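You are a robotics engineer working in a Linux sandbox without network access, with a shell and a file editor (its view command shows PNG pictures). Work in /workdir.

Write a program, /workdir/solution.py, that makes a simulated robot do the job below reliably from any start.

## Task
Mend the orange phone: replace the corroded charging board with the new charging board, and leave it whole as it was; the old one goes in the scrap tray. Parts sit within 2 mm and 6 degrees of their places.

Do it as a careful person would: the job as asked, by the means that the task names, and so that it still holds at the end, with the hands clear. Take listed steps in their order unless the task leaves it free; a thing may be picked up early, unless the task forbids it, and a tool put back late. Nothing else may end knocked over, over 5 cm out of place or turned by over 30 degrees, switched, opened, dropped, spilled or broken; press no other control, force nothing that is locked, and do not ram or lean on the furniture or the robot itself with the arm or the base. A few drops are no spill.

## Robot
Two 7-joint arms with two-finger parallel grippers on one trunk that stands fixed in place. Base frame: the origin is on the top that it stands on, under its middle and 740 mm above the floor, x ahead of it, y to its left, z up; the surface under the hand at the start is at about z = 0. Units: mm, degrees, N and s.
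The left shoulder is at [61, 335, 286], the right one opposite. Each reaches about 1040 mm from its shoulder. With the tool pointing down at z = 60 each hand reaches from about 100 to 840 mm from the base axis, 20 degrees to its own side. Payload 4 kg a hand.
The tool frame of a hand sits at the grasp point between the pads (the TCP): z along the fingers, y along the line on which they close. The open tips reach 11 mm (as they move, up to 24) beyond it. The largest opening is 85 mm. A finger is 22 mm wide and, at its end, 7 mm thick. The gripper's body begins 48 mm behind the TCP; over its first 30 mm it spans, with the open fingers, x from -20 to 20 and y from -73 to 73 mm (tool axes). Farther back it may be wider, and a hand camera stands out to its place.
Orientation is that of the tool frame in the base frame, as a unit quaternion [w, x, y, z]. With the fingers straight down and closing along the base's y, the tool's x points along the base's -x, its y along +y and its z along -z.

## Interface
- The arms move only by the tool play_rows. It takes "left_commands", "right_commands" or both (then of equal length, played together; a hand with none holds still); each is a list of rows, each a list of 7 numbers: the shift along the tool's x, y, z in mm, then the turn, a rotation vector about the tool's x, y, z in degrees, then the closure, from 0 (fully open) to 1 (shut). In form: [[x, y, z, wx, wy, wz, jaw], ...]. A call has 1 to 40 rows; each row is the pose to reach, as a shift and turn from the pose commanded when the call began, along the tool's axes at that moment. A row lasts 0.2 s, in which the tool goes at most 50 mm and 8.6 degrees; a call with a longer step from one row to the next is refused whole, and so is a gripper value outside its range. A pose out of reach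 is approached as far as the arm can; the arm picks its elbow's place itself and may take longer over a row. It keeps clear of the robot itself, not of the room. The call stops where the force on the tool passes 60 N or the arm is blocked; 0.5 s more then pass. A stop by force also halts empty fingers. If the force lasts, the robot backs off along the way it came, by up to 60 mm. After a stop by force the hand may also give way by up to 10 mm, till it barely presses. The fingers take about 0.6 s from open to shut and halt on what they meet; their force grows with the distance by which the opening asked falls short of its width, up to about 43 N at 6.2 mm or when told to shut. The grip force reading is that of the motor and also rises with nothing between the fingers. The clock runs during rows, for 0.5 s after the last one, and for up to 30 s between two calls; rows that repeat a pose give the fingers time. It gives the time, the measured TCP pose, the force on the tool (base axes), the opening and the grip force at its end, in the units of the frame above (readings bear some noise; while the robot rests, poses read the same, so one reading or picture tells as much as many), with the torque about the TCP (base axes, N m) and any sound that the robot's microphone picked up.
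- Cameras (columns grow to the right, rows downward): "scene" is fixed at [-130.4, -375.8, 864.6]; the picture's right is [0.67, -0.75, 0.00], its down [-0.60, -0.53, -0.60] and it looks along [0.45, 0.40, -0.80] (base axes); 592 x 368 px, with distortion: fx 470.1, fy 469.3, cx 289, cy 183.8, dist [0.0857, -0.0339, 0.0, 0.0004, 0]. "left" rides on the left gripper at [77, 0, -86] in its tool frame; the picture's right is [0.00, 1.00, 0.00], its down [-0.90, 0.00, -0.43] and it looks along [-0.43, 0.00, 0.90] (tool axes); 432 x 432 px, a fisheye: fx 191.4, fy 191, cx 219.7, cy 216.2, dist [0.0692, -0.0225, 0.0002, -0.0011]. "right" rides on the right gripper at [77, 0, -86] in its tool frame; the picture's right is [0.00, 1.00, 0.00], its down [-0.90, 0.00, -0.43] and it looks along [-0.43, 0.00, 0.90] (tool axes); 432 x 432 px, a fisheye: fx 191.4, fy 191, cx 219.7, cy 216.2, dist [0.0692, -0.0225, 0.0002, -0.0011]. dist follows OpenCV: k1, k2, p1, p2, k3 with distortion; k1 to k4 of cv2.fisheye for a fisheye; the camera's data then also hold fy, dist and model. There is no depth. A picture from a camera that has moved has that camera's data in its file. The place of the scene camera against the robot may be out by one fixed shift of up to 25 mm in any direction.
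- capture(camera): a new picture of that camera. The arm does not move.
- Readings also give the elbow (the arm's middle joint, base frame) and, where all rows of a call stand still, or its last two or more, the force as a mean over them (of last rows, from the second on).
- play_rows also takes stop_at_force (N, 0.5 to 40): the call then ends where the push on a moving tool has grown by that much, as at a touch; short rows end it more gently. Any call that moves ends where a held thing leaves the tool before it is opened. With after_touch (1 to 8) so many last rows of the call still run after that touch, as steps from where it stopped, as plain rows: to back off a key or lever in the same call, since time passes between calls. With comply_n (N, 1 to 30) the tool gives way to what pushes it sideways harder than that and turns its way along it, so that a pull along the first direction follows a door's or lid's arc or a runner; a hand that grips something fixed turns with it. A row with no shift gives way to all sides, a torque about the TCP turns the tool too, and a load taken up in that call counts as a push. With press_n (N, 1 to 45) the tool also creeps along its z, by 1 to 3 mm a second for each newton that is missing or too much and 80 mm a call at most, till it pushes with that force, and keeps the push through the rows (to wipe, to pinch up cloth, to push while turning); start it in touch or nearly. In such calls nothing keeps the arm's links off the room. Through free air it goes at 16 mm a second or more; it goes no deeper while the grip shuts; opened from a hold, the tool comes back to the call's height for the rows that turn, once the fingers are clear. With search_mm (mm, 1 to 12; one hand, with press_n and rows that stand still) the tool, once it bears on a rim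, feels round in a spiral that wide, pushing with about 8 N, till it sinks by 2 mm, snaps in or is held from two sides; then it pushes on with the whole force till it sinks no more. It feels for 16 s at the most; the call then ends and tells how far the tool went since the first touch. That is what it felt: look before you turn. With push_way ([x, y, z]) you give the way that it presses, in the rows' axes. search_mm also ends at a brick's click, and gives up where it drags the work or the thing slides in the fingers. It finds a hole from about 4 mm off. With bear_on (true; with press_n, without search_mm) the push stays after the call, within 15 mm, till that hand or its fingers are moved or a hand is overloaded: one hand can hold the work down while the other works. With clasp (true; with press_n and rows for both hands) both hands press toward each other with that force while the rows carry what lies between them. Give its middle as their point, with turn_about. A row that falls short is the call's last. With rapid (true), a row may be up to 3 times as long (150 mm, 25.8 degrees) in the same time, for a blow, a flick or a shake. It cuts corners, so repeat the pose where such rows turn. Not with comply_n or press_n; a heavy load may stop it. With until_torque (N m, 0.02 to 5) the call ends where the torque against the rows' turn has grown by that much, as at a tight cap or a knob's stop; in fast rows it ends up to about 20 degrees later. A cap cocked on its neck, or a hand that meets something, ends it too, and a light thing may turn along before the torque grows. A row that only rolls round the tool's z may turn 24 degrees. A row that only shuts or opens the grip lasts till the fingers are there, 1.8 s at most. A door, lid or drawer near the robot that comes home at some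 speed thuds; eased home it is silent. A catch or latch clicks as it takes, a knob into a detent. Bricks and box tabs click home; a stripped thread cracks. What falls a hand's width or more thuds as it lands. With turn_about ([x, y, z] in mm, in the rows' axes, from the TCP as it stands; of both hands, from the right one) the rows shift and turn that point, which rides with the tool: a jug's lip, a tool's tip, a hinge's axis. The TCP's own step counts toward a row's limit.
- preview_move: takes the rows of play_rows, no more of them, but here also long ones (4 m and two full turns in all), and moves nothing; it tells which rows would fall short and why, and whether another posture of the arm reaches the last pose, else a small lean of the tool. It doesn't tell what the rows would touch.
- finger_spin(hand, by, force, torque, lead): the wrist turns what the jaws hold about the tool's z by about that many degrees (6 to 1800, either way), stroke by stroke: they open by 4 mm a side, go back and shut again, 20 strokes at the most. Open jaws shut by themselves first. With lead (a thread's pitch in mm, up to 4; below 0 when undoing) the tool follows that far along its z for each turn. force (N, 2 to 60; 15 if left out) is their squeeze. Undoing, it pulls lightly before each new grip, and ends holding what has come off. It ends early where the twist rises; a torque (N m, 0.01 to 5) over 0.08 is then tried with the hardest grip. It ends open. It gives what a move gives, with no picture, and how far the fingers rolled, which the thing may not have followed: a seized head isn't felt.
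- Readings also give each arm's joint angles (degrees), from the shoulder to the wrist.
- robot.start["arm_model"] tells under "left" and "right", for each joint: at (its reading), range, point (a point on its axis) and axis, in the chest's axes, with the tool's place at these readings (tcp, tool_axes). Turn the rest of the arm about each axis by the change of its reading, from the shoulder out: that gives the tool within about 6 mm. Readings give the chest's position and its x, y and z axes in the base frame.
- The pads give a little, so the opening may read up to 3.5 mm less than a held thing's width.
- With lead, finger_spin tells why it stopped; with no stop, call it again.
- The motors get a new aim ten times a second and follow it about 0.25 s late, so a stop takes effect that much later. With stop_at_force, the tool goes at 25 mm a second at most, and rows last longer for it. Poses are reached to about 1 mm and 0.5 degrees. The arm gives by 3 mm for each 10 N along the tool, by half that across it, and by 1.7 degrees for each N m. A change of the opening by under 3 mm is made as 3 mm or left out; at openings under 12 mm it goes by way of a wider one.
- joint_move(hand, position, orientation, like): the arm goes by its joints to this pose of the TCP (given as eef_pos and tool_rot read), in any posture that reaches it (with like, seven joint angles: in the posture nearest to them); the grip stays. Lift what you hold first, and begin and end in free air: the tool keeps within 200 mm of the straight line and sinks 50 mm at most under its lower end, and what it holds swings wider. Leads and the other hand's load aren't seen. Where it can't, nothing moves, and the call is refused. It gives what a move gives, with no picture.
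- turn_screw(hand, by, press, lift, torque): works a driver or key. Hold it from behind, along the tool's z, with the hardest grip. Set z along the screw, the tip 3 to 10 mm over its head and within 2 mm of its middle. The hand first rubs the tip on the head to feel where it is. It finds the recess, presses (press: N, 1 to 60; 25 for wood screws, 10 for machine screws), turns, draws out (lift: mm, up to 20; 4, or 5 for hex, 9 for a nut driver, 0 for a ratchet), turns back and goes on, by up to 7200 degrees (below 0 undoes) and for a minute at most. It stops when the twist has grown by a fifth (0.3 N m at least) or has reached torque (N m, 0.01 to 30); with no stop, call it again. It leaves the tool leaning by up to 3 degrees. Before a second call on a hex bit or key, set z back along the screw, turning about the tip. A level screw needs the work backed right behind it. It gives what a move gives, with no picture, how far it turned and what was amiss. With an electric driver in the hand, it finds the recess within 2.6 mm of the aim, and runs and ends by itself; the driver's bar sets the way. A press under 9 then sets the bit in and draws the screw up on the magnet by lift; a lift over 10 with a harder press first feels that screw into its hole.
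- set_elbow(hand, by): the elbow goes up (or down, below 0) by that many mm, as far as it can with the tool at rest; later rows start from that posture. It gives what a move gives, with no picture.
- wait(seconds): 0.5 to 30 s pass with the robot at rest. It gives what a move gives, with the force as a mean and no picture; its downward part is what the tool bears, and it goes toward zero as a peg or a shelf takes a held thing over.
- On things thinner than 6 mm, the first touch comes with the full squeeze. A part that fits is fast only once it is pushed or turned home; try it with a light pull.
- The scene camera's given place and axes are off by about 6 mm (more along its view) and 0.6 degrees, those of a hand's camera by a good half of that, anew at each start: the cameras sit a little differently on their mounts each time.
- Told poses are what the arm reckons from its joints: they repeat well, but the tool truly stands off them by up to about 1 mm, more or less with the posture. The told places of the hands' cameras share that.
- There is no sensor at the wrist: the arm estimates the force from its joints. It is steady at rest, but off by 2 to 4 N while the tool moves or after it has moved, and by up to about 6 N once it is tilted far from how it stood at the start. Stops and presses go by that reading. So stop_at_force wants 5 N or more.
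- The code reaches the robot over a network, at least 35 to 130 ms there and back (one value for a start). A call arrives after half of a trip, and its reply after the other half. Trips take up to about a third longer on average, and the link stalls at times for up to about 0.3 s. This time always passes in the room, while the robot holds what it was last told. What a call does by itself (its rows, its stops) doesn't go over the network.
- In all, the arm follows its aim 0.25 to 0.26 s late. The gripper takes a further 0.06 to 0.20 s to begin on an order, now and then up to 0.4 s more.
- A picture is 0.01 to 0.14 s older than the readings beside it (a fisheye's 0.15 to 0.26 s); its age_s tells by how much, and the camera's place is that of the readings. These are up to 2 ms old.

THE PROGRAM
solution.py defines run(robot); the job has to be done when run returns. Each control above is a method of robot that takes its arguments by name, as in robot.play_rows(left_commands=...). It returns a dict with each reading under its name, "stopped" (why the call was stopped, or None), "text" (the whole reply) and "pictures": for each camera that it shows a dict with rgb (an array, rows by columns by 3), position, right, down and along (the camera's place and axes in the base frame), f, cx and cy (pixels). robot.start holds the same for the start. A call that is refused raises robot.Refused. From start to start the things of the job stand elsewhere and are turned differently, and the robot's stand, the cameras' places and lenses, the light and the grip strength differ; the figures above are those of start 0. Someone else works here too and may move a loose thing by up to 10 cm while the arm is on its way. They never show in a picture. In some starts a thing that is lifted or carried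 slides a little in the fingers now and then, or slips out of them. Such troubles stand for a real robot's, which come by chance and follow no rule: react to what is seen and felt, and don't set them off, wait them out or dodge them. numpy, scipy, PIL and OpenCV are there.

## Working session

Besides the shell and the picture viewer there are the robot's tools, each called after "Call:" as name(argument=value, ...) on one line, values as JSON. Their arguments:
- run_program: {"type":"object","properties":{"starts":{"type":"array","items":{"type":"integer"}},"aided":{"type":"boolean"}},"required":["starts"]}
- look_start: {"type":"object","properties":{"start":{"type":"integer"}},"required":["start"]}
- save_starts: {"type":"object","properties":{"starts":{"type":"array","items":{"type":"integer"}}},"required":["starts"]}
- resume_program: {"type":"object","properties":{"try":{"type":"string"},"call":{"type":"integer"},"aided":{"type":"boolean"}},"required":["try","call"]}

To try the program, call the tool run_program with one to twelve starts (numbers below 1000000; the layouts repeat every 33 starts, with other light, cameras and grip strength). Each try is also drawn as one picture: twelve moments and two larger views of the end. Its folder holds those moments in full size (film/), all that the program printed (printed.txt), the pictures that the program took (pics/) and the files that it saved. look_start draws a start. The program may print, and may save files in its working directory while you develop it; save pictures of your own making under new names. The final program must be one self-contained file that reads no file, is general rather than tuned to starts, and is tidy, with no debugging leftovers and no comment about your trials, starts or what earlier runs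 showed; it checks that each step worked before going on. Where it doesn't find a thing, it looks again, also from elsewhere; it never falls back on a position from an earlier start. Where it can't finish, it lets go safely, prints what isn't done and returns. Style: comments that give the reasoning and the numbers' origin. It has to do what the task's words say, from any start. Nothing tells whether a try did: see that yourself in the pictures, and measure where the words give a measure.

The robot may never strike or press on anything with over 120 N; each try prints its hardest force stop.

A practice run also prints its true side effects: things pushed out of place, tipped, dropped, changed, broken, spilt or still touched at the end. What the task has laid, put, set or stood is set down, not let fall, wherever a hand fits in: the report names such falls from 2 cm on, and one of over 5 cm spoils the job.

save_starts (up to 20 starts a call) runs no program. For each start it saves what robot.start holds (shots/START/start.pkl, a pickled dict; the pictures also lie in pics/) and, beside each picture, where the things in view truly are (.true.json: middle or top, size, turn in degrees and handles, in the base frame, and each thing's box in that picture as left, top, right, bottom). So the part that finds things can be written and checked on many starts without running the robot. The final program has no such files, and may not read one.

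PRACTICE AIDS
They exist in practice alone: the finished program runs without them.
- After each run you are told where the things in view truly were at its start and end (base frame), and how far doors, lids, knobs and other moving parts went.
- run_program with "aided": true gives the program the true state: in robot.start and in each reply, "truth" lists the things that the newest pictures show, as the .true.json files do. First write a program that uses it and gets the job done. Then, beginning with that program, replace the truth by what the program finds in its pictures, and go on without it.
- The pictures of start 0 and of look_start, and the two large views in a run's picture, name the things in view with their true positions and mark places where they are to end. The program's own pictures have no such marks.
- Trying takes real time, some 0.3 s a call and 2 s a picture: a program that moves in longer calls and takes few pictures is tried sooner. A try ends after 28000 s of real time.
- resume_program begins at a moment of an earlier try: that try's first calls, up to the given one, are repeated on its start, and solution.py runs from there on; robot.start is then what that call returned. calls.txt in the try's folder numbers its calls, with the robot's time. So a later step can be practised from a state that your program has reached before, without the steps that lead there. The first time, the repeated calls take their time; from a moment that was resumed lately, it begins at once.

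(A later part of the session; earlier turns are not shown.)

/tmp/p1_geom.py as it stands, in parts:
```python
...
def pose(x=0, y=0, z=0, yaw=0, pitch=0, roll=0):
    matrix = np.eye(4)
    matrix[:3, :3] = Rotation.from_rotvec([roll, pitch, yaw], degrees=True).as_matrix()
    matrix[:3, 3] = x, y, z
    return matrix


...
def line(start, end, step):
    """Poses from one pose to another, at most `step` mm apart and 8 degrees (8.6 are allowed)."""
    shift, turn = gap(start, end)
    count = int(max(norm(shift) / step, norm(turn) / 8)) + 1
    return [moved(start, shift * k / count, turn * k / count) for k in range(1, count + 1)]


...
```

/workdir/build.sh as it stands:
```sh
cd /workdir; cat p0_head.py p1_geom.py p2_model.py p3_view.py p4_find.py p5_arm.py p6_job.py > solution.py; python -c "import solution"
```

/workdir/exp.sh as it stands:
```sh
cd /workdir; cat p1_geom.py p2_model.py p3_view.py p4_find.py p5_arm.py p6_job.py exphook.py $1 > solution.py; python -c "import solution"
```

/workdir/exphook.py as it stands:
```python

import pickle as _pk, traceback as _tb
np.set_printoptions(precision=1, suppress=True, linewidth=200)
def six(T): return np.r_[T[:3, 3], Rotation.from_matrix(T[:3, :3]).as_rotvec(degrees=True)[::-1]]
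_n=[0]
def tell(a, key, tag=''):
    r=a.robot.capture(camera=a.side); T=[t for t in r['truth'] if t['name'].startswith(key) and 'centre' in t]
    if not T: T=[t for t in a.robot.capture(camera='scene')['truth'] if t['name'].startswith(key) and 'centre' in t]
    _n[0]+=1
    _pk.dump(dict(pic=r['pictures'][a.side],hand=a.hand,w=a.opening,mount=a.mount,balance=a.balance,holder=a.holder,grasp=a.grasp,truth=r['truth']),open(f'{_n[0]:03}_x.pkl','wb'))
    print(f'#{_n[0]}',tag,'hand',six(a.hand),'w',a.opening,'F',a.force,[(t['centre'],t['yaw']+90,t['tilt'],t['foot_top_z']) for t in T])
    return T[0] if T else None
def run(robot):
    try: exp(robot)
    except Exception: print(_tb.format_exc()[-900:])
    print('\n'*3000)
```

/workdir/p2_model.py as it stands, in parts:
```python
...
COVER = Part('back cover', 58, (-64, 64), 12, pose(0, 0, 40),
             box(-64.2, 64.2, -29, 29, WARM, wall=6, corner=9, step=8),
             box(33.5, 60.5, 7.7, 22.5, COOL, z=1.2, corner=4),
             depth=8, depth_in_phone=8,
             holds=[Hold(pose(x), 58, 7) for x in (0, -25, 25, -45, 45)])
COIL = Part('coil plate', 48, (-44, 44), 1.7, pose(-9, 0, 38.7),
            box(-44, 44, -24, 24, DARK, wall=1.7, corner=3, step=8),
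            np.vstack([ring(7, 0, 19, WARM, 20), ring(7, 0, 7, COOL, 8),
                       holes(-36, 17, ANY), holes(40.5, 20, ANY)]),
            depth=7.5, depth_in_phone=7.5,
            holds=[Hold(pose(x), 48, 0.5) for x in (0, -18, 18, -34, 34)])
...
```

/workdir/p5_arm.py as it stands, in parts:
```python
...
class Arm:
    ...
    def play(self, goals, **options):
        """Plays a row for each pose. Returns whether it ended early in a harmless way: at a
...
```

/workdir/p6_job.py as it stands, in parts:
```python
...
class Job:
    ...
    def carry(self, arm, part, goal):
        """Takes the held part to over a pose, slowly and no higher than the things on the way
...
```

```bash
cd /workdir && grep -v '^$' runs/072_start118/printed.txt | grep -v 'TEXT\|gauge\|confirm' | cut -c1-170
```

```text
[7 372] SURVEY right [187.  -40.4  -0.2   0.2   0.    0. ] [ 1.6  3.8  0.  -0.5  0.2 -0.4]
[9 376] LOC back cover [ 53.7 165.2  12.   90.2  -0.    0. ] T(53,165,6 y90 t0)
[14 384]    feel False [ 53.3 165.8  23.3  90.2  -0.4   0. ] left 0.7 F [1.  0.9 1.2]
[17 389]    feel False [ 54.  165.3  32.4  90.2  -0.4   0. ] left 0.9 F [0.5 1.7 0.5]
[17 389] PICK back cover [ -0.8  -0.1 -11.7  -0.1   0.1  -0.1] w 58.1 depth 7.5
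[25 408]    feel True [188.2 -39.9  53.    0.5  -0.2  -0.1] left 6.4 F [ 1.3 -0.6  1.8]
[29 412] LOC back cover [186.8 -40.4  39.8   0.7   0.   -0. ] T(187,-40,36 y1 t0) seat [-0.3  0.   0.   0.4]
[33 419]    feel True [186.9 -40.3  65.4   0.    0.2  -0.2] left 7.7 F [1.7 0.2 0.3]
[48 438] REST back cover [ 54. 165.  12.  90.]
[50 441] LOC back cover [186.9 -40.4  39.8   0.6   0.   -0. ] T(187,-40,36 y0 t0) seat [-0.1  0.   0.   0.4]
[56 450]    feel False [187.3 -40.1  51.4   0.6  -0.1  -0.1] left 0.7 F [1.  1.  0.8]
[58 454] PICK back cover [ -0.4   0.  -11.8   0.    0.    0. ] w 58.1 depth 7.4
[61 469]    feel True [ 54.3 166.3  22.4  90.    0.1  -0.1] left 4.6 F [-0.2 -0.5  0.7]
[65 473] LOC back cover [ 54.  165.7  12.   90.2  -0.   -0. ] T(54,166,6 y90 t0)
[67 477] REST coil plate [177.1 110.2  14.7   0. ]
[69 480] LOC coil plate [177.1 -40.3  38.5  -2.3   0.   -0. ] T(178,-40,39 y-2 t0)
[71 482] REST coil plate [177.3 110.   14.7   0. ]
[71 482] TRY 0 at [177. -40.  39.  -2.   0.  -0.] #13 20 best 0 use 0 w48 [0. 0.] [-2. 15.  0.]
[80 503]    feel False [172.1 -40.5  62.3  -2.4  15.1   0.5] left 1.8 F [0.2 2.3 0.5]
coil plate: the fingers closed to 45.6 mm
[91 518]    examine #16 coil plate [177.9 -39.6  39.    0.1  -0.2   0.5] [178.2 -39.7  38.7   0.2  -0.    0. ]
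[91 518] LOC coil plate [178.2 -39.7  38.7   0.2  -0.    0. ] T(178,-39,38 y0 t0) seat [ 0.1  0.7  0.2 -0. ]
[95 536]    feel False [178.3 -39.9  52.5   0.1  -0.1  -0.1] left 0.6 F [1.2 0.  1.7]
[99 542]    feel False [178.3 -39.7  61.8   0.1  -0.1   0. ] left 0.4 F [-0.8  2.9  0.3]
[99 542] PICK coil plate [ -0.2   0.  -13.8   0.   -0.    0. ] w 48.1 depth 7.4
coil plate: stopped in row 39 (right hand): the held thing left the tool; the commanded pose is now the measured one
[108 562]    examine #19 coil plate [177.6 109.6  15.1  47.8  -0.7   0.4] [177.3 109.3  14.7  48.1   0.    0. ]
[108 562] LOC coil plate [177.3 109.3  14.7  48.1   0.    0. ] T(177,110,14 y48 t0)
[110 574] LOC coil plate [177.4 109.7  14.7  48.   -0.    0. ] T(177,110,14 y48 t0)
[112 577] REST coil plate [177.3 110.   14.7   0. ]
[112 577] TRY 0 at [177. 110.  15.  48.  -0.   0.] #21 20 best 0 use 0 w48 [0. 0.] [48. 14. -6.]
[120 599]    feel True [173.  105.4  33.   47.6  14.2  -6.3] left 7.5 F [0.9 1.5 3.7]
[126 607]    feel False [171.5 107.9  43.7  47.7  14.1  -5.9] left 1.1 F [ 0.2  0.2 -0.1]
[126 607] GOT 47.99999999995286
[129 615]    feel True [171.5 109.3  34.2   0.3  14.8   0. ] left 5.8 F [1.8 2.  1.9]
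[133 620] LOC loudspeaker box [141.8 -41.1  36.8   0.9   0.    0. ] T(142,-41,35 y1 t0) seat [-0.3 -0.5  0.   0.7]
[135 622] LOC coil plate [177.7 109.   14.7   0.6  -0.   -0. ] T(178,110,14 y0 t0)
[140 630]    feel False [177.9 109.   28.2   0.5   0.    0.1] left 0.5 F [-1.1  0.   1.7]
[145 636]    feel False [177.7 108.7  37.5   1.    0.    0.1] left 0.5 F [ 1.4  2.  -0.2]
[145 636] PICK coil plate [ -0.1  -0.3 -13.5   0.9   0.3   0.1] w 48.1 depth 7.7
[151 653]    feel True [178.2 -40.   52.3  -0.2  -0.3  -0.1] left 6.4 F [0.  0.9 1.5]
[155 657] LOC coil plate [178.3 -40.2  38.5  -0.   -0.    0. ] T(178,-40,38 y0 t0) seat [ 0.3  0.3  0.  -0.2]
[157 660] LOC back cover [ 54.3 165.7  12.   90.2  -0.   -0. ] T(54,166,6 y90 t0)
[164 671]    feel False [ 54.5 165.5  22.4  90.3   0.    0.1] left 0.8 F [-0.4  0.8  1.4]
[167 676]    feel False [ 54.4 165.6  32.3  90.3  -0.1   0.3] left 0.5 F [0.  1.3 0. ]
[167 676] PICK back cover [  0.2  -0.  -10.9  -0.1   0.2  -0.1] w 58.1 depth 8.2
[173 691]    feel True [186.9 -39.7  56.1   0.5  -0.3  -0.2] left 6.0 F [ 0.6 -0.5  1.9]
[177 695] LOC back cover [186.4 -40.   39.8   0.6   0.   -0. ] T(187,-40,36 y1 t0) seat [-0.6  0.4  0.   0.4]
[181 702]    feel True [187.6 -40.1  65.5   0.1   0.    0.1] left 8.5 F [0.8 0.4 0.9]
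[186 708] HEARD snap
[190 713] LOC back cover [186.8 -40.5  39.8   0.5   0.   -0. ] T(187,-40,34 y0 t0) seat [-0.3 -0.   0.   0.3]
DONE
[190 713] END
```

```bash
cd /workdir && grep -H "left the tool" runs/*/printed.txt | sed 's/runs\///;s/\/printed.txt:/ /;s/(.*//;s/stopped in//' | awk '$1>="040"' | sort -k2,2 -s | cut -c1-70 | column -c 200; sed -n '58,68p' runs/070_start118/calls.txt
```

```text
58 137.2 s capture
59 139.8 s play_rows
60 139.9 s capture
61 141.4 s play_rows
62 142.8 s play_rows
63 143.8 s play_rows
64 145.1 s play_rows
65 147.7 s play_rows
66 148.7 s play_rows
67 149.8 s play_rows
68 150.8 s play_rowsbash: column: command not found
```

```bash
cd /workdir && grep -H "left the tool" runs/*/printed.txt | sed 's/runs\///;s/\/printed.txt:/ /;s/(.*//;s/stopped in//' | awk '$1>="030"' | sort -k2,2 -s | cut -c1-60 | paste - - -; sed -n '40,58p' runs/070_start118/calls.txt | tr '\n' ';'
```

```text
064_start78  row 16 	033_start34 <run_path>.Trouble:  row 7 	034_start34 <run_path>.Trouble:  row 2 
066_start63 back cover:  row 24 	070_start115 back cover:  row 23 	070_start116 back cover:  row 10 
042_start48 coil plate:  row 11 	043_start46 coil plate:  row 5 	043_start46 coil plate:  row 6 
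048_start43 coil plate:  row 5 	048_start44 coil plate:  row 17 	048_start46 coil plate:  row 6 
058_start43 coil plate:  row 10 	058_start43 coil plate:  row 21 	058_start51 coil plate:  row 5 
058_start52 coil plate:  row 28 	058_start52 coil plate:  row 26 	058_start52 coil plate:  row 29 
059_start54 coil plate:  row 11 	059_start54 coil plate:  row 11 	063_start71 coil plate:  row 40 
063_start76 coil plate:  row 12 	070_start113 coil plate:  row 25 	070_start117 coil plate:  row 22 
070_start118 coil plate:  row 40 	070_start118 coil plate:  row 40 	070_start120 coil plate:  row 39 
072_start118 coil plate:  row 39 	042_start45 corroded board:  row 17 	042_start48 corroded board:  row 7 
042_start48 corroded board:  row 7 	048_start46 corroded board:  row 3 	060_start57 corroded board:  row 10 
060_start58 corroded board:  row 21 	060_start59 corroded board:  row 22 	063_start70 corroded board:  row 9 
063_start78 corroded board:  row 17 	063_start79 corroded board:  row 12 	065_start70 corroded board:  row 3 
065_start78 corroded board:  row 18 	066_start50 corroded board:  row 4 	066_start76 corroded board:  row 5 
066_start76 corroded board:  row 6 	069_start107 corroded board:  row 10 	069_start107 corroded board:  row 1 
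070_start122 corroded board:  row 8 	042_start46 loudspeaker box:  row 20 	042_start47 loudspeaker box:  row 6 
40 89.3 s play_rows;41 90.3 s play_rows;42 91.6 s play_rows;43 94.6 s play_rows;44 95.7 s play_rows;45 96.7 s play_rows;46 97.7 s play_rows;47 100.3 s play_rows;48 109.5 s play_rows;49 110.8 s play_rows;50 112.0 s play_rows;51 113.4 s play_rows;52 113.5 s capture;53 120.1 s play_rows;54 120.2 s capture;55 121.9 s play_rows;56 122.0 s capture;57 137.1 s play_rows;58 137.2 s capture;
```

```bash
cd /workdir && sh build.sh && awk 'length>100' solution.py; grep -c "DEV HOOK" solution.py
```

```text
0
```

Call:
run_program(starts=[124,125,126,127,128,129,130,131,132,133,134,135])

```text
start 124: the program ran to its end; ended at 431 s after 225 calls; force stops 0; side effects: none; picture: runs/073_start124/film.png
truly, at the start (base frame, mm): new charging board middle [106.0, -175.0, 15.0], turned -103.0 degrees; phone body middle [187.0, -40.0, 31.0], turned -90.0 degrees; orange back cover middle [187.0, -40.0, 34.0], turned -90.0 degrees; scrap tray top [237.0, -215.0, 4.0], turned -90.0 degrees; leaflet middle [447.0, 42.0, 133.0], turned -84.0 degrees
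truly, at the end (base frame, mm): rugged phone battery middle [184.0, -40.0, 32.0], turned -90.0 degrees; new charging board middle [139.0, -40.0, 34.0], turned -90.0 degrees; loudspeaker box middle [142.0, -40.0, 35.0], turned -90.0 degrees; coil plate middle [178.0, -40.0, 38.0], turned -90.0 degrees; phone body middle [187.0, -40.0, 31.0], turned -90.0 degrees; orange back cover middle [187.0, -40.0, 34.0], turned -90.0 degrees; corroded charging board middle [233.0, -215.0, 6.0], turned -90.0 degrees; scrap tray top [237.0, -215.0, 4.0], turned -90.0 degrees; scrap tray middle [237.0, -215.0, 12.0], turned -90.0 degrees; leaflet middle [447.0, 42.0, 133.0], turned -84.0 degrees; parts board middle [177.0, 145.0, 7.0], turned -90.0 degrees
The phone is mended.

start 125: the program ran to its end; ended at 419 s after 237 calls; force stops 0; side effects: none; picture: runs/073_start125/film.png
truly, at the start (base frame, mm): new charging board middle [104.0, -137.0, 15.0], turned -66.0 degrees; phone body middle [187.0, 10.0, 31.0], turned -90.0 degrees; orange back cover middle [187.0, 10.0, 34.0], turned -90.0 degrees; scrap tray top [237.0, -165.0, 4.0], turned -90.0 degrees; leaflet middle [456.0, 38.0, 133.0], turned -99.0 degrees; scrap tray middle [237.0, -165.0, 12.0], turned -90.0 degrees; parts board middle [177.0, 195.0, 7.0], turned -90.0 degrees
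truly, at the end (base frame, mm): rugged phone battery middle [184.0, 10.0, 32.0], turned -90.0 degrees; new charging board middle [138.0, 10.0, 34.0], turned -90.0 degrees; loudspeaker box middle [142.0, 11.0, 35.0], turned -90.0 degrees; coil plate middle [178.0, 10.0, 38.0], turned -90.0 degrees; phone body middle [187.0, 10.0, 31.0], turned -90.0 degrees; orange back cover middle [187.0, 10.0, 34.0], turned -90.0 degrees; corroded charging board middle [232.0, -164.0, 6.0], turned -90.0 degrees; scrap tray top [237.0, -165.0, 4.0], turned -90.0 degrees; leaflet middle [456.0, 38.0, 133.0], turned -99.0 degrees; scrap tray middle [237.0, -165.0, 12.0], turned -90.0 degrees; parts board middle [177.0, 195.0, 7.0], turned -90.0 degrees
loudspeaker box: the board under it comes along
The phone is mended.

start 126: the program ran to its end; ended at 494 s after 275 calls; force stops 0; side effects: none; picture: runs/073_start126/film.png
truly, at the start (base frame, mm): new charging board middle [51.0, -156.0, 15.0], turned -108.0 degrees; phone body middle [187.0, -40.0, 31.0], turned -90.0 degrees; orange back cover middle [187.0, -40.0, 34.0], turned -90.0 degrees; scrap tray top [237.0, -215.0, 4.0], turned -90.0 degrees; leaflet middle [474.0, -26.0, 133.0], turned -99.0 degrees; scrap tray middle [237.0, -215.0, 12.0], turned -90.0 degrees
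truly, at the end (base frame, mm): rugged phone battery middle [184.0, -40.0, 32.0], turned -90.0 degrees; new charging board middle [138.0, -40.0, 34.0], turned -90.0 degrees; loudspeaker box middle [142.0, -40.0, 35.0], turned -90.0 degrees; coil plate middle [178.0, -40.0, 38.0], turned -90.0 degrees; phone body middle [187.0, -40.0, 31.0], turned -90.0 degrees; orange back cover middle [187.0, -40.0, 34.0], turned -90.0 degrees; corroded charging board middle [233.0, -214.0, 6.0], turned -90.0 degrees; scrap tray top [237.0, -215.0, 4.0], turned -90.0 degrees; scrap tray middle [237.0, -215.0, 12.0], turned -90.0 degrees; leaflet middle [474.0, -26.0, 133.0], turned -99.0 degrees; parts board middle [177.0, 145.0, 7.0], turned -90.0 degrees
coil plate: stopped in row 14 (right hand): the held thing left the tool; the commanded pose is now the measured one
The phone is mended.

start 127: the program ran to its end; ended at 542 s after 289 calls; force stops 0; side effects: none; picture: runs/073_start127/film.png
truly, at the start (base frame, mm): new charging board middle [81.0, -175.0, 15.0], turned -105.0 degrees; phone body middle [187.0, -40.0, 31.0], turned -90.0 degrees; orange back cover middle [187.0, -40.0, 34.0], turned -90.0 degrees; scrap tray top [237.0, -215.0, 4.0], turned -90.0 degrees; leaflet middle [416.0, -173.0, 133.0], turned -87.0 degrees; scrap tray middle [237.0, -215.0, 12.0], turned -90.0 degrees
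truly, at the end (base frame, mm): rugged phone battery middle [184.0, -40.0, 32.0], turned -90.0 degrees; new charging board middle [138.0, -40.0, 34.0], turned -90.0 degrees; loudspeaker box middle [142.0, -40.0, 35.0], turned -90.0 degrees; coil plate middle [177.0, -40.0, 38.0], turned -90.0 degrees; phone body middle [187.0, -40.0, 31.0], turned -90.0 degrees; orange back cover middle [187.0, -40.0, 34.0], turned -90.0 degrees; corroded charging board middle [234.0, -214.0, 6.0], turned -90.0 degrees; scrap tray top [237.0, -215.0, 4.0], turned -90.0 degrees; leaflet middle [416.0, -173.0, 133.0], turned -87.0 degrees; scrap tray middle [237.0, -215.0, 12.0], turned -90.0 degrees; parts board middle [177.0, 145.0, 7.0], turned -90.0 degrees
loudspeaker box: the board under it comes along
loudspeaker box: the board under it comes along
back cover: stopped in row 13 (right hand): the held thing left the tool; the commanded pose is now the measured one
The phone is mended.

start 128: the program ran to its end; ended at 407 s after 220 calls; force stops 0; side effects: none; picture: runs/073_start128/film.png
truly, at the start (base frame, mm): new charging board middle [77.0, -175.0, 15.0], turned -57.0 degrees; phone body middle [187.0, -40.0, 31.0], turned -90.0 degrees; orange back cover middle [187.0, -40.0, 34.0], turned -90.0 degrees; scrap tray top [237.0, -215.0, 4.0], turned -90.0 degrees; leaflet middle [436.0, -65.0, 133.0], turned -97.0 degrees; parts board middle [177.0, 145.0, 7.0], turned -90.0 degrees; scrap tray middle [237.0, -215.0, 12.0], turned -90.0 degrees
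truly, at the end (base frame, mm): rugged phone battery middle [184.0, -40.0, 32.0], turned -90.0 degrees; new charging board middle [138.0, -40.0, 34.0], turned -90.0 degrees; loudspeaker box middle [143.0, -40.0, 35.0], turned -90.0 degrees; coil plate middle [178.0, -40.0, 38.0], turned -90.0 degrees; phone body middle [187.0, -40.0, 31.0], turned -90.0 degrees; orange back cover middle [187.0, -40.0, 34.0], turned -90.0 degrees; corroded charging board middle [233.0, -214.0, 6.0], turned -90.0 degrees; scrap tray top [237.0, -215.0, 4.0], turned -90.0 degrees; leaflet middle [436.0, -65.0, 133.0], turned -97.0 degrees; scrap tray middle [237.0, -215.0, 12.0], turned -90.0 degrees; parts board middle [177.0, 145.0, 7.0], turned -90.0 degrees
The phone is mended.

start 129: the program ran to its end; ended at 403 s after 220 calls; force stops 0; side effects: none; picture: runs/073_start129/film.png
truly, at the start (base frame, mm): new charging board middle [84.0, -148.0, 15.0], turned -115.0 degrees; phone body middle [187.0, 10.0, 31.0], turned -90.0 degrees; orange back cover middle [187.0, 10.0, 34.0], turned -90.0 degrees; scrap tray top [206.0, -136.0, 4.0], turned -85.0 degrees; leaflet middle [431.0, -126.0, 133.0], turned -108.0 degrees; parts board middle [177.0, 195.0, 7.0], turned -90.0 degrees; scrap tray middle [206.0, -136.0, 12.0], turned -85.0 degrees
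truly, at the end (base frame, mm): rugged phone battery middle [184.0, 10.0, 32.0], turned -90.0 degrees; new charging board middle [139.0, 10.0, 34.0], turned -90.0 degrees; loudspeaker box middle [142.0, 11.0, 35.0], turned -90.0 degrees; coil plate middle [178.0, 10.0, 38.0], turned -90.0 degrees; phone body middle [187.0, 10.0, 31.0], turned -90.0 degrees; orange back cover middle [187.0, 10.0, 34.0], turned -90.0 degrees; corroded charging board middle [203.0, -136.0, 6.0], turned -90.0 degrees; scrap tray top [206.0, -136.0, 4.0], turned -85.0 degrees; leaflet middle [431.0, -126.0, 133.0], turned -108.0 degrees; parts board middle [177.0, 195.0, 7.0], turned -90.0 degrees; scrap tray middle [206.0, -136.0, 12.0], turned -85.0 degrees
The phone is mended.

start 130: the program ran to its end; ended at 433 s after 235 calls; force stops 0; side effects: none; picture: runs/073_start130/film.png
truly, at the start (base frame, mm): new charging board middle [104.0, -215.0, 15.0], turned -85.0 degrees; phone body middle [187.0, -40.0, 31.0], turned -90.0 degrees; orange back cover middle [187.0, -40.0, 34.0], turned -90.0 degrees; scrap tray top [237.0, -215.0, 4.0], turned -90.0 degrees; leaflet middle [482.0, -39.0, 133.0], turned -100.0 degrees; scrap tray middle [237.0, -215.0, 12.0], turned -90.0 degrees; parts board middle [177.0, 145.0, 7.0], turned -90.0 degrees; parts board middle [104.0, -215.0, 7.0], turned -85.0 degrees
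truly, at the end (base frame, mm): rugged phone battery middle [184.0, -40.0, 32.0], turned -90.0 degrees; new charging board middle [138.0, -41.0, 34.0], turned -90.0 degrees; loudspeaker box middle [142.0, -40.0, 35.0], turned -90.0 degrees; coil plate middle [178.0, -40.0, 38.0], turned -90.0 degrees; phone body middle [187.0, -40.0, 31.0], turned -90.0 degrees; orange back cover middle [187.0, -40.0, 34.0], turned -90.0 degrees; corroded charging board middle [233.0, -215.0, 6.0], turned -90.0 degrees; scrap tray top [237.0, -215.0, 4.0], turned -90.0 degrees; scrap tray middle [237.0, -215.0, 12.0], turned -90.0 degrees; leaflet middle [482.0, -39.0, 133.0], turned -100.0 degrees; parts board middle [177.0, 145.0, 7.0], turned -90.0 degrees; parts board middle [104.0, -215.0, 7.0], turned -85.0 degrees
loudspeaker box: the board under it comes along
The phone is mended.

start 131: the program ran to its end; ended at 485 s after 264 calls; force stops 0; side effects: none; picture: runs/073_start131/film.png
truly, at the start (base frame, mm): new charging board middle [95.0, -168.0, 15.0], turned -96.0 degrees; phone body middle [187.0, -40.0, 31.0], turned -90.0 degrees; orange back cover middle [187.0, -40.0, 34.0], turned -90.0 degrees; scrap tray top [237.0, -215.0, 4.0], turned -90.0 degrees; leaflet middle [464.0, 13.0, 133.0], turned -76.0 degrees; scrap tray middle [237.0, -215.0, 12.0], turned -90.0 degrees
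truly, at the end (base frame, mm): rugged phone battery middle [184.0, -40.0, 32.0], turned -90.0 degrees; new charging board middle [138.0, -40.0, 34.0], turned -90.0 degrees; loudspeaker box middle [142.0, -40.0, 35.0], turned -90.0 degrees; coil plate middle [178.0, -40.0, 38.0], turned -90.0 degrees; phone body middle [187.0, -40.0, 31.0], turned -90.0 degrees; orange back cover middle [187.0, -40.0, 34.0], turned -90.0 degrees; corroded charging board middle [233.0, -215.0, 6.0], turned -90.0 degrees; scrap tray top [237.0, -215.0, 4.0], turned -90.0 degrees; scrap tray middle [237.0, -215.0, 12.0], turned -90.0 degrees; leaflet middle [464.0, 13.0, 133.0], turned -76.0 degrees; parts board middle [177.0, 145.0, 7.0], turned -90.0 degrees
coil plate: stopped in row 13 (right hand): the held thing left the tool; the commanded pose is now the measured one
The phone is mended.

start 132: the program ran to its end; ended at 425 s after 233 calls; force stops 0; side effects: none; picture: runs/073_start132/film.png
truly, at the start (base frame, mm): new charging board middle [61.0, -123.0, 15.0], turned -82.0 degrees; phone body middle [187.0, 10.0, 31.0], turned -90.0 degrees; orange back cover middle [187.0, 10.0, 34.0], turned -90.0 degrees; scrap tray top [241.0, -125.0, 4.0], turned 31.0 degrees; leaflet middle [437.0, 94.0, 133.0], turned -91.0 degrees; parts board middle [177.0, 195.0, 7.0], turned -90.0 degrees; scrap tray middle [241.0, -125.0, 12.0], turned 31.0 degrees
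truly, at the end (base frame, mm): rugged phone battery middle [184.0, 10.0, 32.0], turned -90.0 degrees; new charging board middle [139.0, 10.0, 34.0], turned -90.0 degrees; loudspeaker box middle [143.0, 10.0, 35.0], turned -90.0 degrees; coil plate middle [178.0, 10.0, 38.0], turned -90.0 degrees; phone body middle [187.0, 10.0, 31.0], turned -90.0 degrees; orange back cover middle [187.0, 10.0, 34.0], turned -90.0 degrees; corroded charging board middle [237.0, -124.0, 6.0], turned -90.0 degrees; scrap tray top [241.0, -125.0, 4.0], turned 31.0 degrees; leaflet middle [437.0, 94.0, 133.0], turned -91.0 degrees; scrap tray middle [241.0, -125.0, 12.0], turned 31.0 degrees; parts board middle [177.0, 195.0, 7.0], turned -90.0 degrees
The phone is mended.

start 133: the program ran to its end; ended at 435 s after 229 calls; force stops 0; side effects: none; picture: runs/073_start133/film.png
truly, at the start (base frame, mm): new charging board middle [40.0, -163.0, 15.0], turned -119.0 degrees; phone body middle [187.0, -40.0, 31.0], turned -90.0 degrees; orange back cover middle [187.0, -40.0, 34.0], turned -90.0 degrees; scrap tray top [237.0, -215.0, 4.0], turned -90.0 degrees; leaflet middle [449.0, -48.0, 133.0], turned -78.0 degrees; parts board middle [177.0, 145.0, 7.0], turned -90.0 degrees; scrap tray middle [237.0, -215.0, 12.0], turned -90.0 degrees
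truly, at the end (base frame, mm): rugged phone battery middle [184.0, -40.0, 32.0], turned -90.0 degrees; new charging board middle [138.0, -40.0, 34.0], turned -90.0 degrees; loudspeaker box middle [142.0, -40.0, 35.0], turned -90.0 degrees; coil plate middle [178.0, -40.0, 38.0], turned -90.0 degrees; phone body middle [187.0, -40.0, 31.0], turned -90.0 degrees; orange back cover middle [187.0, -40.0, 34.0], turned -90.0 degrees; corroded charging board middle [233.0, -214.0, 6.0], turned -90.0 degrees; scrap tray top [237.0, -215.0, 4.0], turned -90.0 degrees; scrap tray middle [237.0, -215.0, 12.0], turned -90.0 degrees; leaflet middle [449.0, -48.0, 133.0], turned -78.0 degrees; parts board middle [177.0, 145.0, 7.0], turned -90.0 degrees
The phone is mended.

start 134: the program ran to its end; ended at 461 s after 239 calls; force stops 0; side effects: none; picture: runs/073_start134/film.png
truly, at the start (base frame, mm): new charging board middle [118.0, -176.0, 15.0], turned -83.0 degrees; phone body middle [187.0, -40.0, 31.0], turned -90.0 degrees; orange back cover middle [187.0, -40.0, 34.0], turned -90.0 degrees; scrap tray top [237.0, -215.0, 4.0], turned -90.0 degrees; leaflet middle [474.0, -70.0, 133.0], turned -89.0 degrees; parts board middle [177.0, 145.0, 7.0], turned -90.0 degrees; scrap tray middle [237.0, -215.0, 12.0], turned -90.0 degrees
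truly, at the end (base frame, mm): rugged phone battery middle [184.0, -40.0, 32.0], turned -90.0 degrees; new charging board middle [139.0, -40.0, 34.0], turned -90.0 degrees; loudspeaker box middle [143.0, -40.0, 35.0], turned -90.0 degrees; coil plate middle [178.0, -40.0, 38.0], turned -90.0 degrees; phone body middle [187.0, -40.0, 31.0], turned -90.0 degrees; orange back cover middle [187.0, -40.0, 34.0], turned -90.0 degrees; corroded charging board middle [232.0, -215.0, 6.0], turned -90.0 degrees; scrap tray top [237.0, -215.0, 4.0], turned -90.0 degrees; leaflet middle [474.0, -70.0, 133.0], turned -89.0 degrees; scrap tray middle [237.0, -215.0, 12.0], turned -90.0 degrees; parts board middle [179.0, 143.0, 7.0], turned -88.0 degrees; parts board middle [118.0, -176.0, 7.0], turned -83.0 degrees
coil plate: stopped in row 40 (right hand): the held thing left the tool; the commanded pose is now the measured one
The phone is mended.

start 135: the program ran to its end; ended at 415 s after 221 calls; force stops 0; side effects: none; picture: runs/073_start135/film.png
truly, at the start (base frame, mm): new charging board middle [76.0, -189.0, 15.0], turned -72.0 degrees; phone body middle [187.0, -40.0, 31.0], turned -90.0 degrees; orange back cover middle [187.0, -40.0, 34.0], turned -90.0 degrees; scrap tray top [237.0, -215.0, 4.0], turned -90.0 degrees; leaflet middle [483.0, -155.0, 133.0], turned -103.0 degrees; parts board middle [177.0, 145.0, 7.0], turned -90.0 degrees; scrap tray middle [237.0, -215.0, 12.0], turned -90.0 degrees; parts board middle [76.0, -189.0, 7.0], turned -72.0 degrees
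truly, at the end (base frame, mm): rugged phone battery middle [184.0, -40.0, 32.0], turned -90.0 degrees; new charging board middle [138.0, -40.0, 34.0], turned -90.0 degrees; loudspeaker box middle [143.0, -40.0, 35.0], turned -90.0 degrees; coil plate middle [178.0, -40.0, 38.0], turned -90.0 degrees; phone body middle [187.0, -40.0, 31.0], turned -90.0 degrees; orange back cover middle [187.0, -40.0, 34.0], turned -90.0 degrees; corroded charging board middle [233.0, -214.0, 6.0], turned -90.0 degrees; scrap tray top [237.0, -215.0, 4.0], turned -90.0 degrees; leaflet middle [483.0, -155.0, 133.0], turned -103.0 degrees; scrap tray middle [237.0, -215.0, 12.0], turned -90.0 degrees; parts board middle [177.0, 145.0, 7.0], turned -90.0 degrees
The phone is mended.
```

```bash
cd /workdir && cp solution.py bak2/solution_073.py && sed -n '36,62p' runs/073_start134/calls.txt | tr '\n' ';'; echo; awk 'NR>1{d=$2-p; if(d>8.5&&$4=="play_rows")print $1,$2,d} {p=$2}' runs/073_start134/calls.txt | tr '\n' ';'; ls runs/073_start134/pics | grep png | tr '\n' ' '
```

```text
36 81.7 s play_rows;37 83.0 s play_rows;38 84.0 s play_rows;39 86.9 s play_rows;40 87.9 s play_rows;41 88.9 s play_rows;42 89.8 s play_rows;43 92.4 s play_rows;44 101.1 s play_rows;45 102.3 s play_rows;46 103.4 s play_rows;47 104.8 s play_rows;48 104.8 s capture;49 111.2 s play_rows;50 111.2 s capture;51 112.8 s play_rows;52 112.9 s capture;53 127.4 s play_rows;54 127.5 s capture;55 130.0 s play_rows;56 130.1 s capture;57 131.5 s play_rows;58 132.8 s play_rows;59 133.8 s play_rows;60 135.0 s play_rows;61 136.1 s play_rows;62 137.3 s play_rows;
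44 101.1 8.7;53 127.4 14.5;173 342.0 8.6;197 387.7 8.7;000_left.png 000_right.png 000_scene.png 010_right.png 011_right.png 013_right.png 016_right.png 018_right.png 020_right.png 023_right.png 040_right.png 042_right.png 045_right.png 061_right.png 064_right.png 066_right.png 069_right.png 071_right.png 088_right.png 097_right.png 105_left.png 107_left.png 109_left.png 111_left.png 113_left.png 116_left.png 118_left.png 120_left.png 133_left.png 141_left.png 142_left.png 144_left.png 157_left.png 161_left.png 168_left.png 174_right.png 184_right.png 187_right.png 194_right.png 196_right.png 198_right.png 217_right.png 219_right.png 227_right.png 232_right.png 240_right.png 242_right.png 250_right.png 253_right.png 261_right.png 272_right.png 
```

```bash
cd /workdir && cat > x18.py <<'E'
def exp(robot):
    j=Job(robot); a=j.right; a.at_work=True; a.jaw=1-45/85
    j.holder=a.holder=pose(187,-40,0); j.rests[COIL]=pose(177,110,14.7); j.places[COVER]=pose(54,165,12,90)
    a.grasp=pose(0,0,-13.7); a.held_width=48
    tell(a,'coil','begin')
    def move(*goals,step=40):
        rows=[row for s,e in zip((a.hand,*goals),goals) for row in line(s,e,step)]; print(len(rows),'rows')
        for k in range(0,len(rows),6):
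            try: a.play(rows[k:k+6])
            finally: tell(a,'coil',f'row {k+6}')
    a.move=move
    try: j.carry(a,COIL,j.rests[COIL])
    except Trouble as t: print(t)
E
sh exp.sh x18.py
```

```text
(no output)
```

Call:
resume_program(try="073_start134", call=43, aided=true)

```text
start 134: the program ran to its end; ended at 104 s after 13 calls; force stops 0; side effects: none; picture: runs/074_start134/film.png
truly, at the start (base frame, mm): new charging board middle [118.0, -176.0, 15.0], turned -83.0 degrees; phone body middle [187.0, -40.0, 31.0], turned -90.0 degrees; orange back cover middle [187.0, -40.0, 34.0], turned -90.0 degrees; scrap tray top [237.0, -215.0, 4.0], turned -90.0 degrees; leaflet middle [474.0, -70.0, 133.0], turned -89.0 degrees; parts board middle [177.0, 145.0, 7.0], turned -90.0 degrees; scrap tray middle [237.0, -215.0, 12.0], turned -90.0 degrees
truly, at the end (base frame, mm): rugged phone battery middle [184.0, -40.0, 32.0], turned -90.0 degrees; new charging board middle [118.0, -176.0, 15.0], turned -83.0 degrees; loudspeaker box middle [142.0, -40.0, 35.0], turned -90.0 degrees; coil plate middle [177.0, 110.0, 14.0], turned -44.0 degrees; phone body middle [187.0, -40.0, 31.0], turned -90.0 degrees; orange back cover middle [53.0, 166.0, 6.0], turned 0.0 degrees; corroded charging board middle [138.0, -40.0, 34.0], turned -90.0 degrees; scrap tray top [237.0, -215.0, 4.0], turned -90.0 degrees; parts board middle [177.0, 145.0, 7.0], turned -90.0 degrees; parts board middle [118.0, -176.0, 7.0], turned -83.0 degrees; scrap tray middle [237.0, -215.0, 12.0], turned -90.0 degrees; leaflet middle [474.0, -70.0, 133.0], turned -89.0 degrees
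```

```bash
cd /workdir && grep -v '^$' runs/074_start134/printed.txt | cut -c1-220
```

```text
#1 begin hand [178.  -39.6  62.1   0.   -0.2  -0.5] w 48.1 F [-0.8, -0.7, -1.1] [([178.0, -40.0, 46.0], 0.0, 0, [45.0, 47.0])]
42 rows
#2 row 6 hand [177.8 -39.7  63.5  26.8   0.    0.3] w 48.1 F [-0.1, -1.5, -1.5] [([178.0, -40.0, 48.0], 27.0, 0, [47.0, 49.0])]
#3 row 12 hand [177.7 -39.2  63.8  68.5   0.1  -0.1] w 48.1 F [0.3, 0.2, -1.3] [([178.0, -39.0, 48.0], 68.0, 0, [47.0, 49.0])]
#4 row 18 hand [177.5   0.5  63.4  75.   -0.4   0. ] w 48.1 F [-0.3, 0.0, -1.5] [([178.0, 0.0, 47.0], 75.0, 0, [47.0, 48.0])]
#5 row 24 hand [178.4  55.2  50.5  75.    0.1  -0.1] w 48.1 F [0.9, 0.8, -1.3] [([178.0, 55.0, 34.0], 75.0, 0, [33.0, 36.0])]
#6 row 30 hand [176.6 110.4  42.3  75.    0.1  -0.1] w 48.1 F [0.1, 0.4, -0.6] [([177.0, 110.0, 26.0], 75.0, 0, [25.0, 27.0])]
#7 row 36 hand [177.6 109.1  42.5  40.9  -0.1   0.6] w 44.8 F [0.1, -0.1, -0.7] [([177.0, 110.0, 14.0], 46.0, 0, [13.0, 15.0])]
stopped in row 6 (right hand): the held thing left the tool; the commanded pose is now the measured one
```

```bash
cd /workdir && sh build.sh && cmp solution.py bak2/solution_073.py && echo same
```

```text
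same
```

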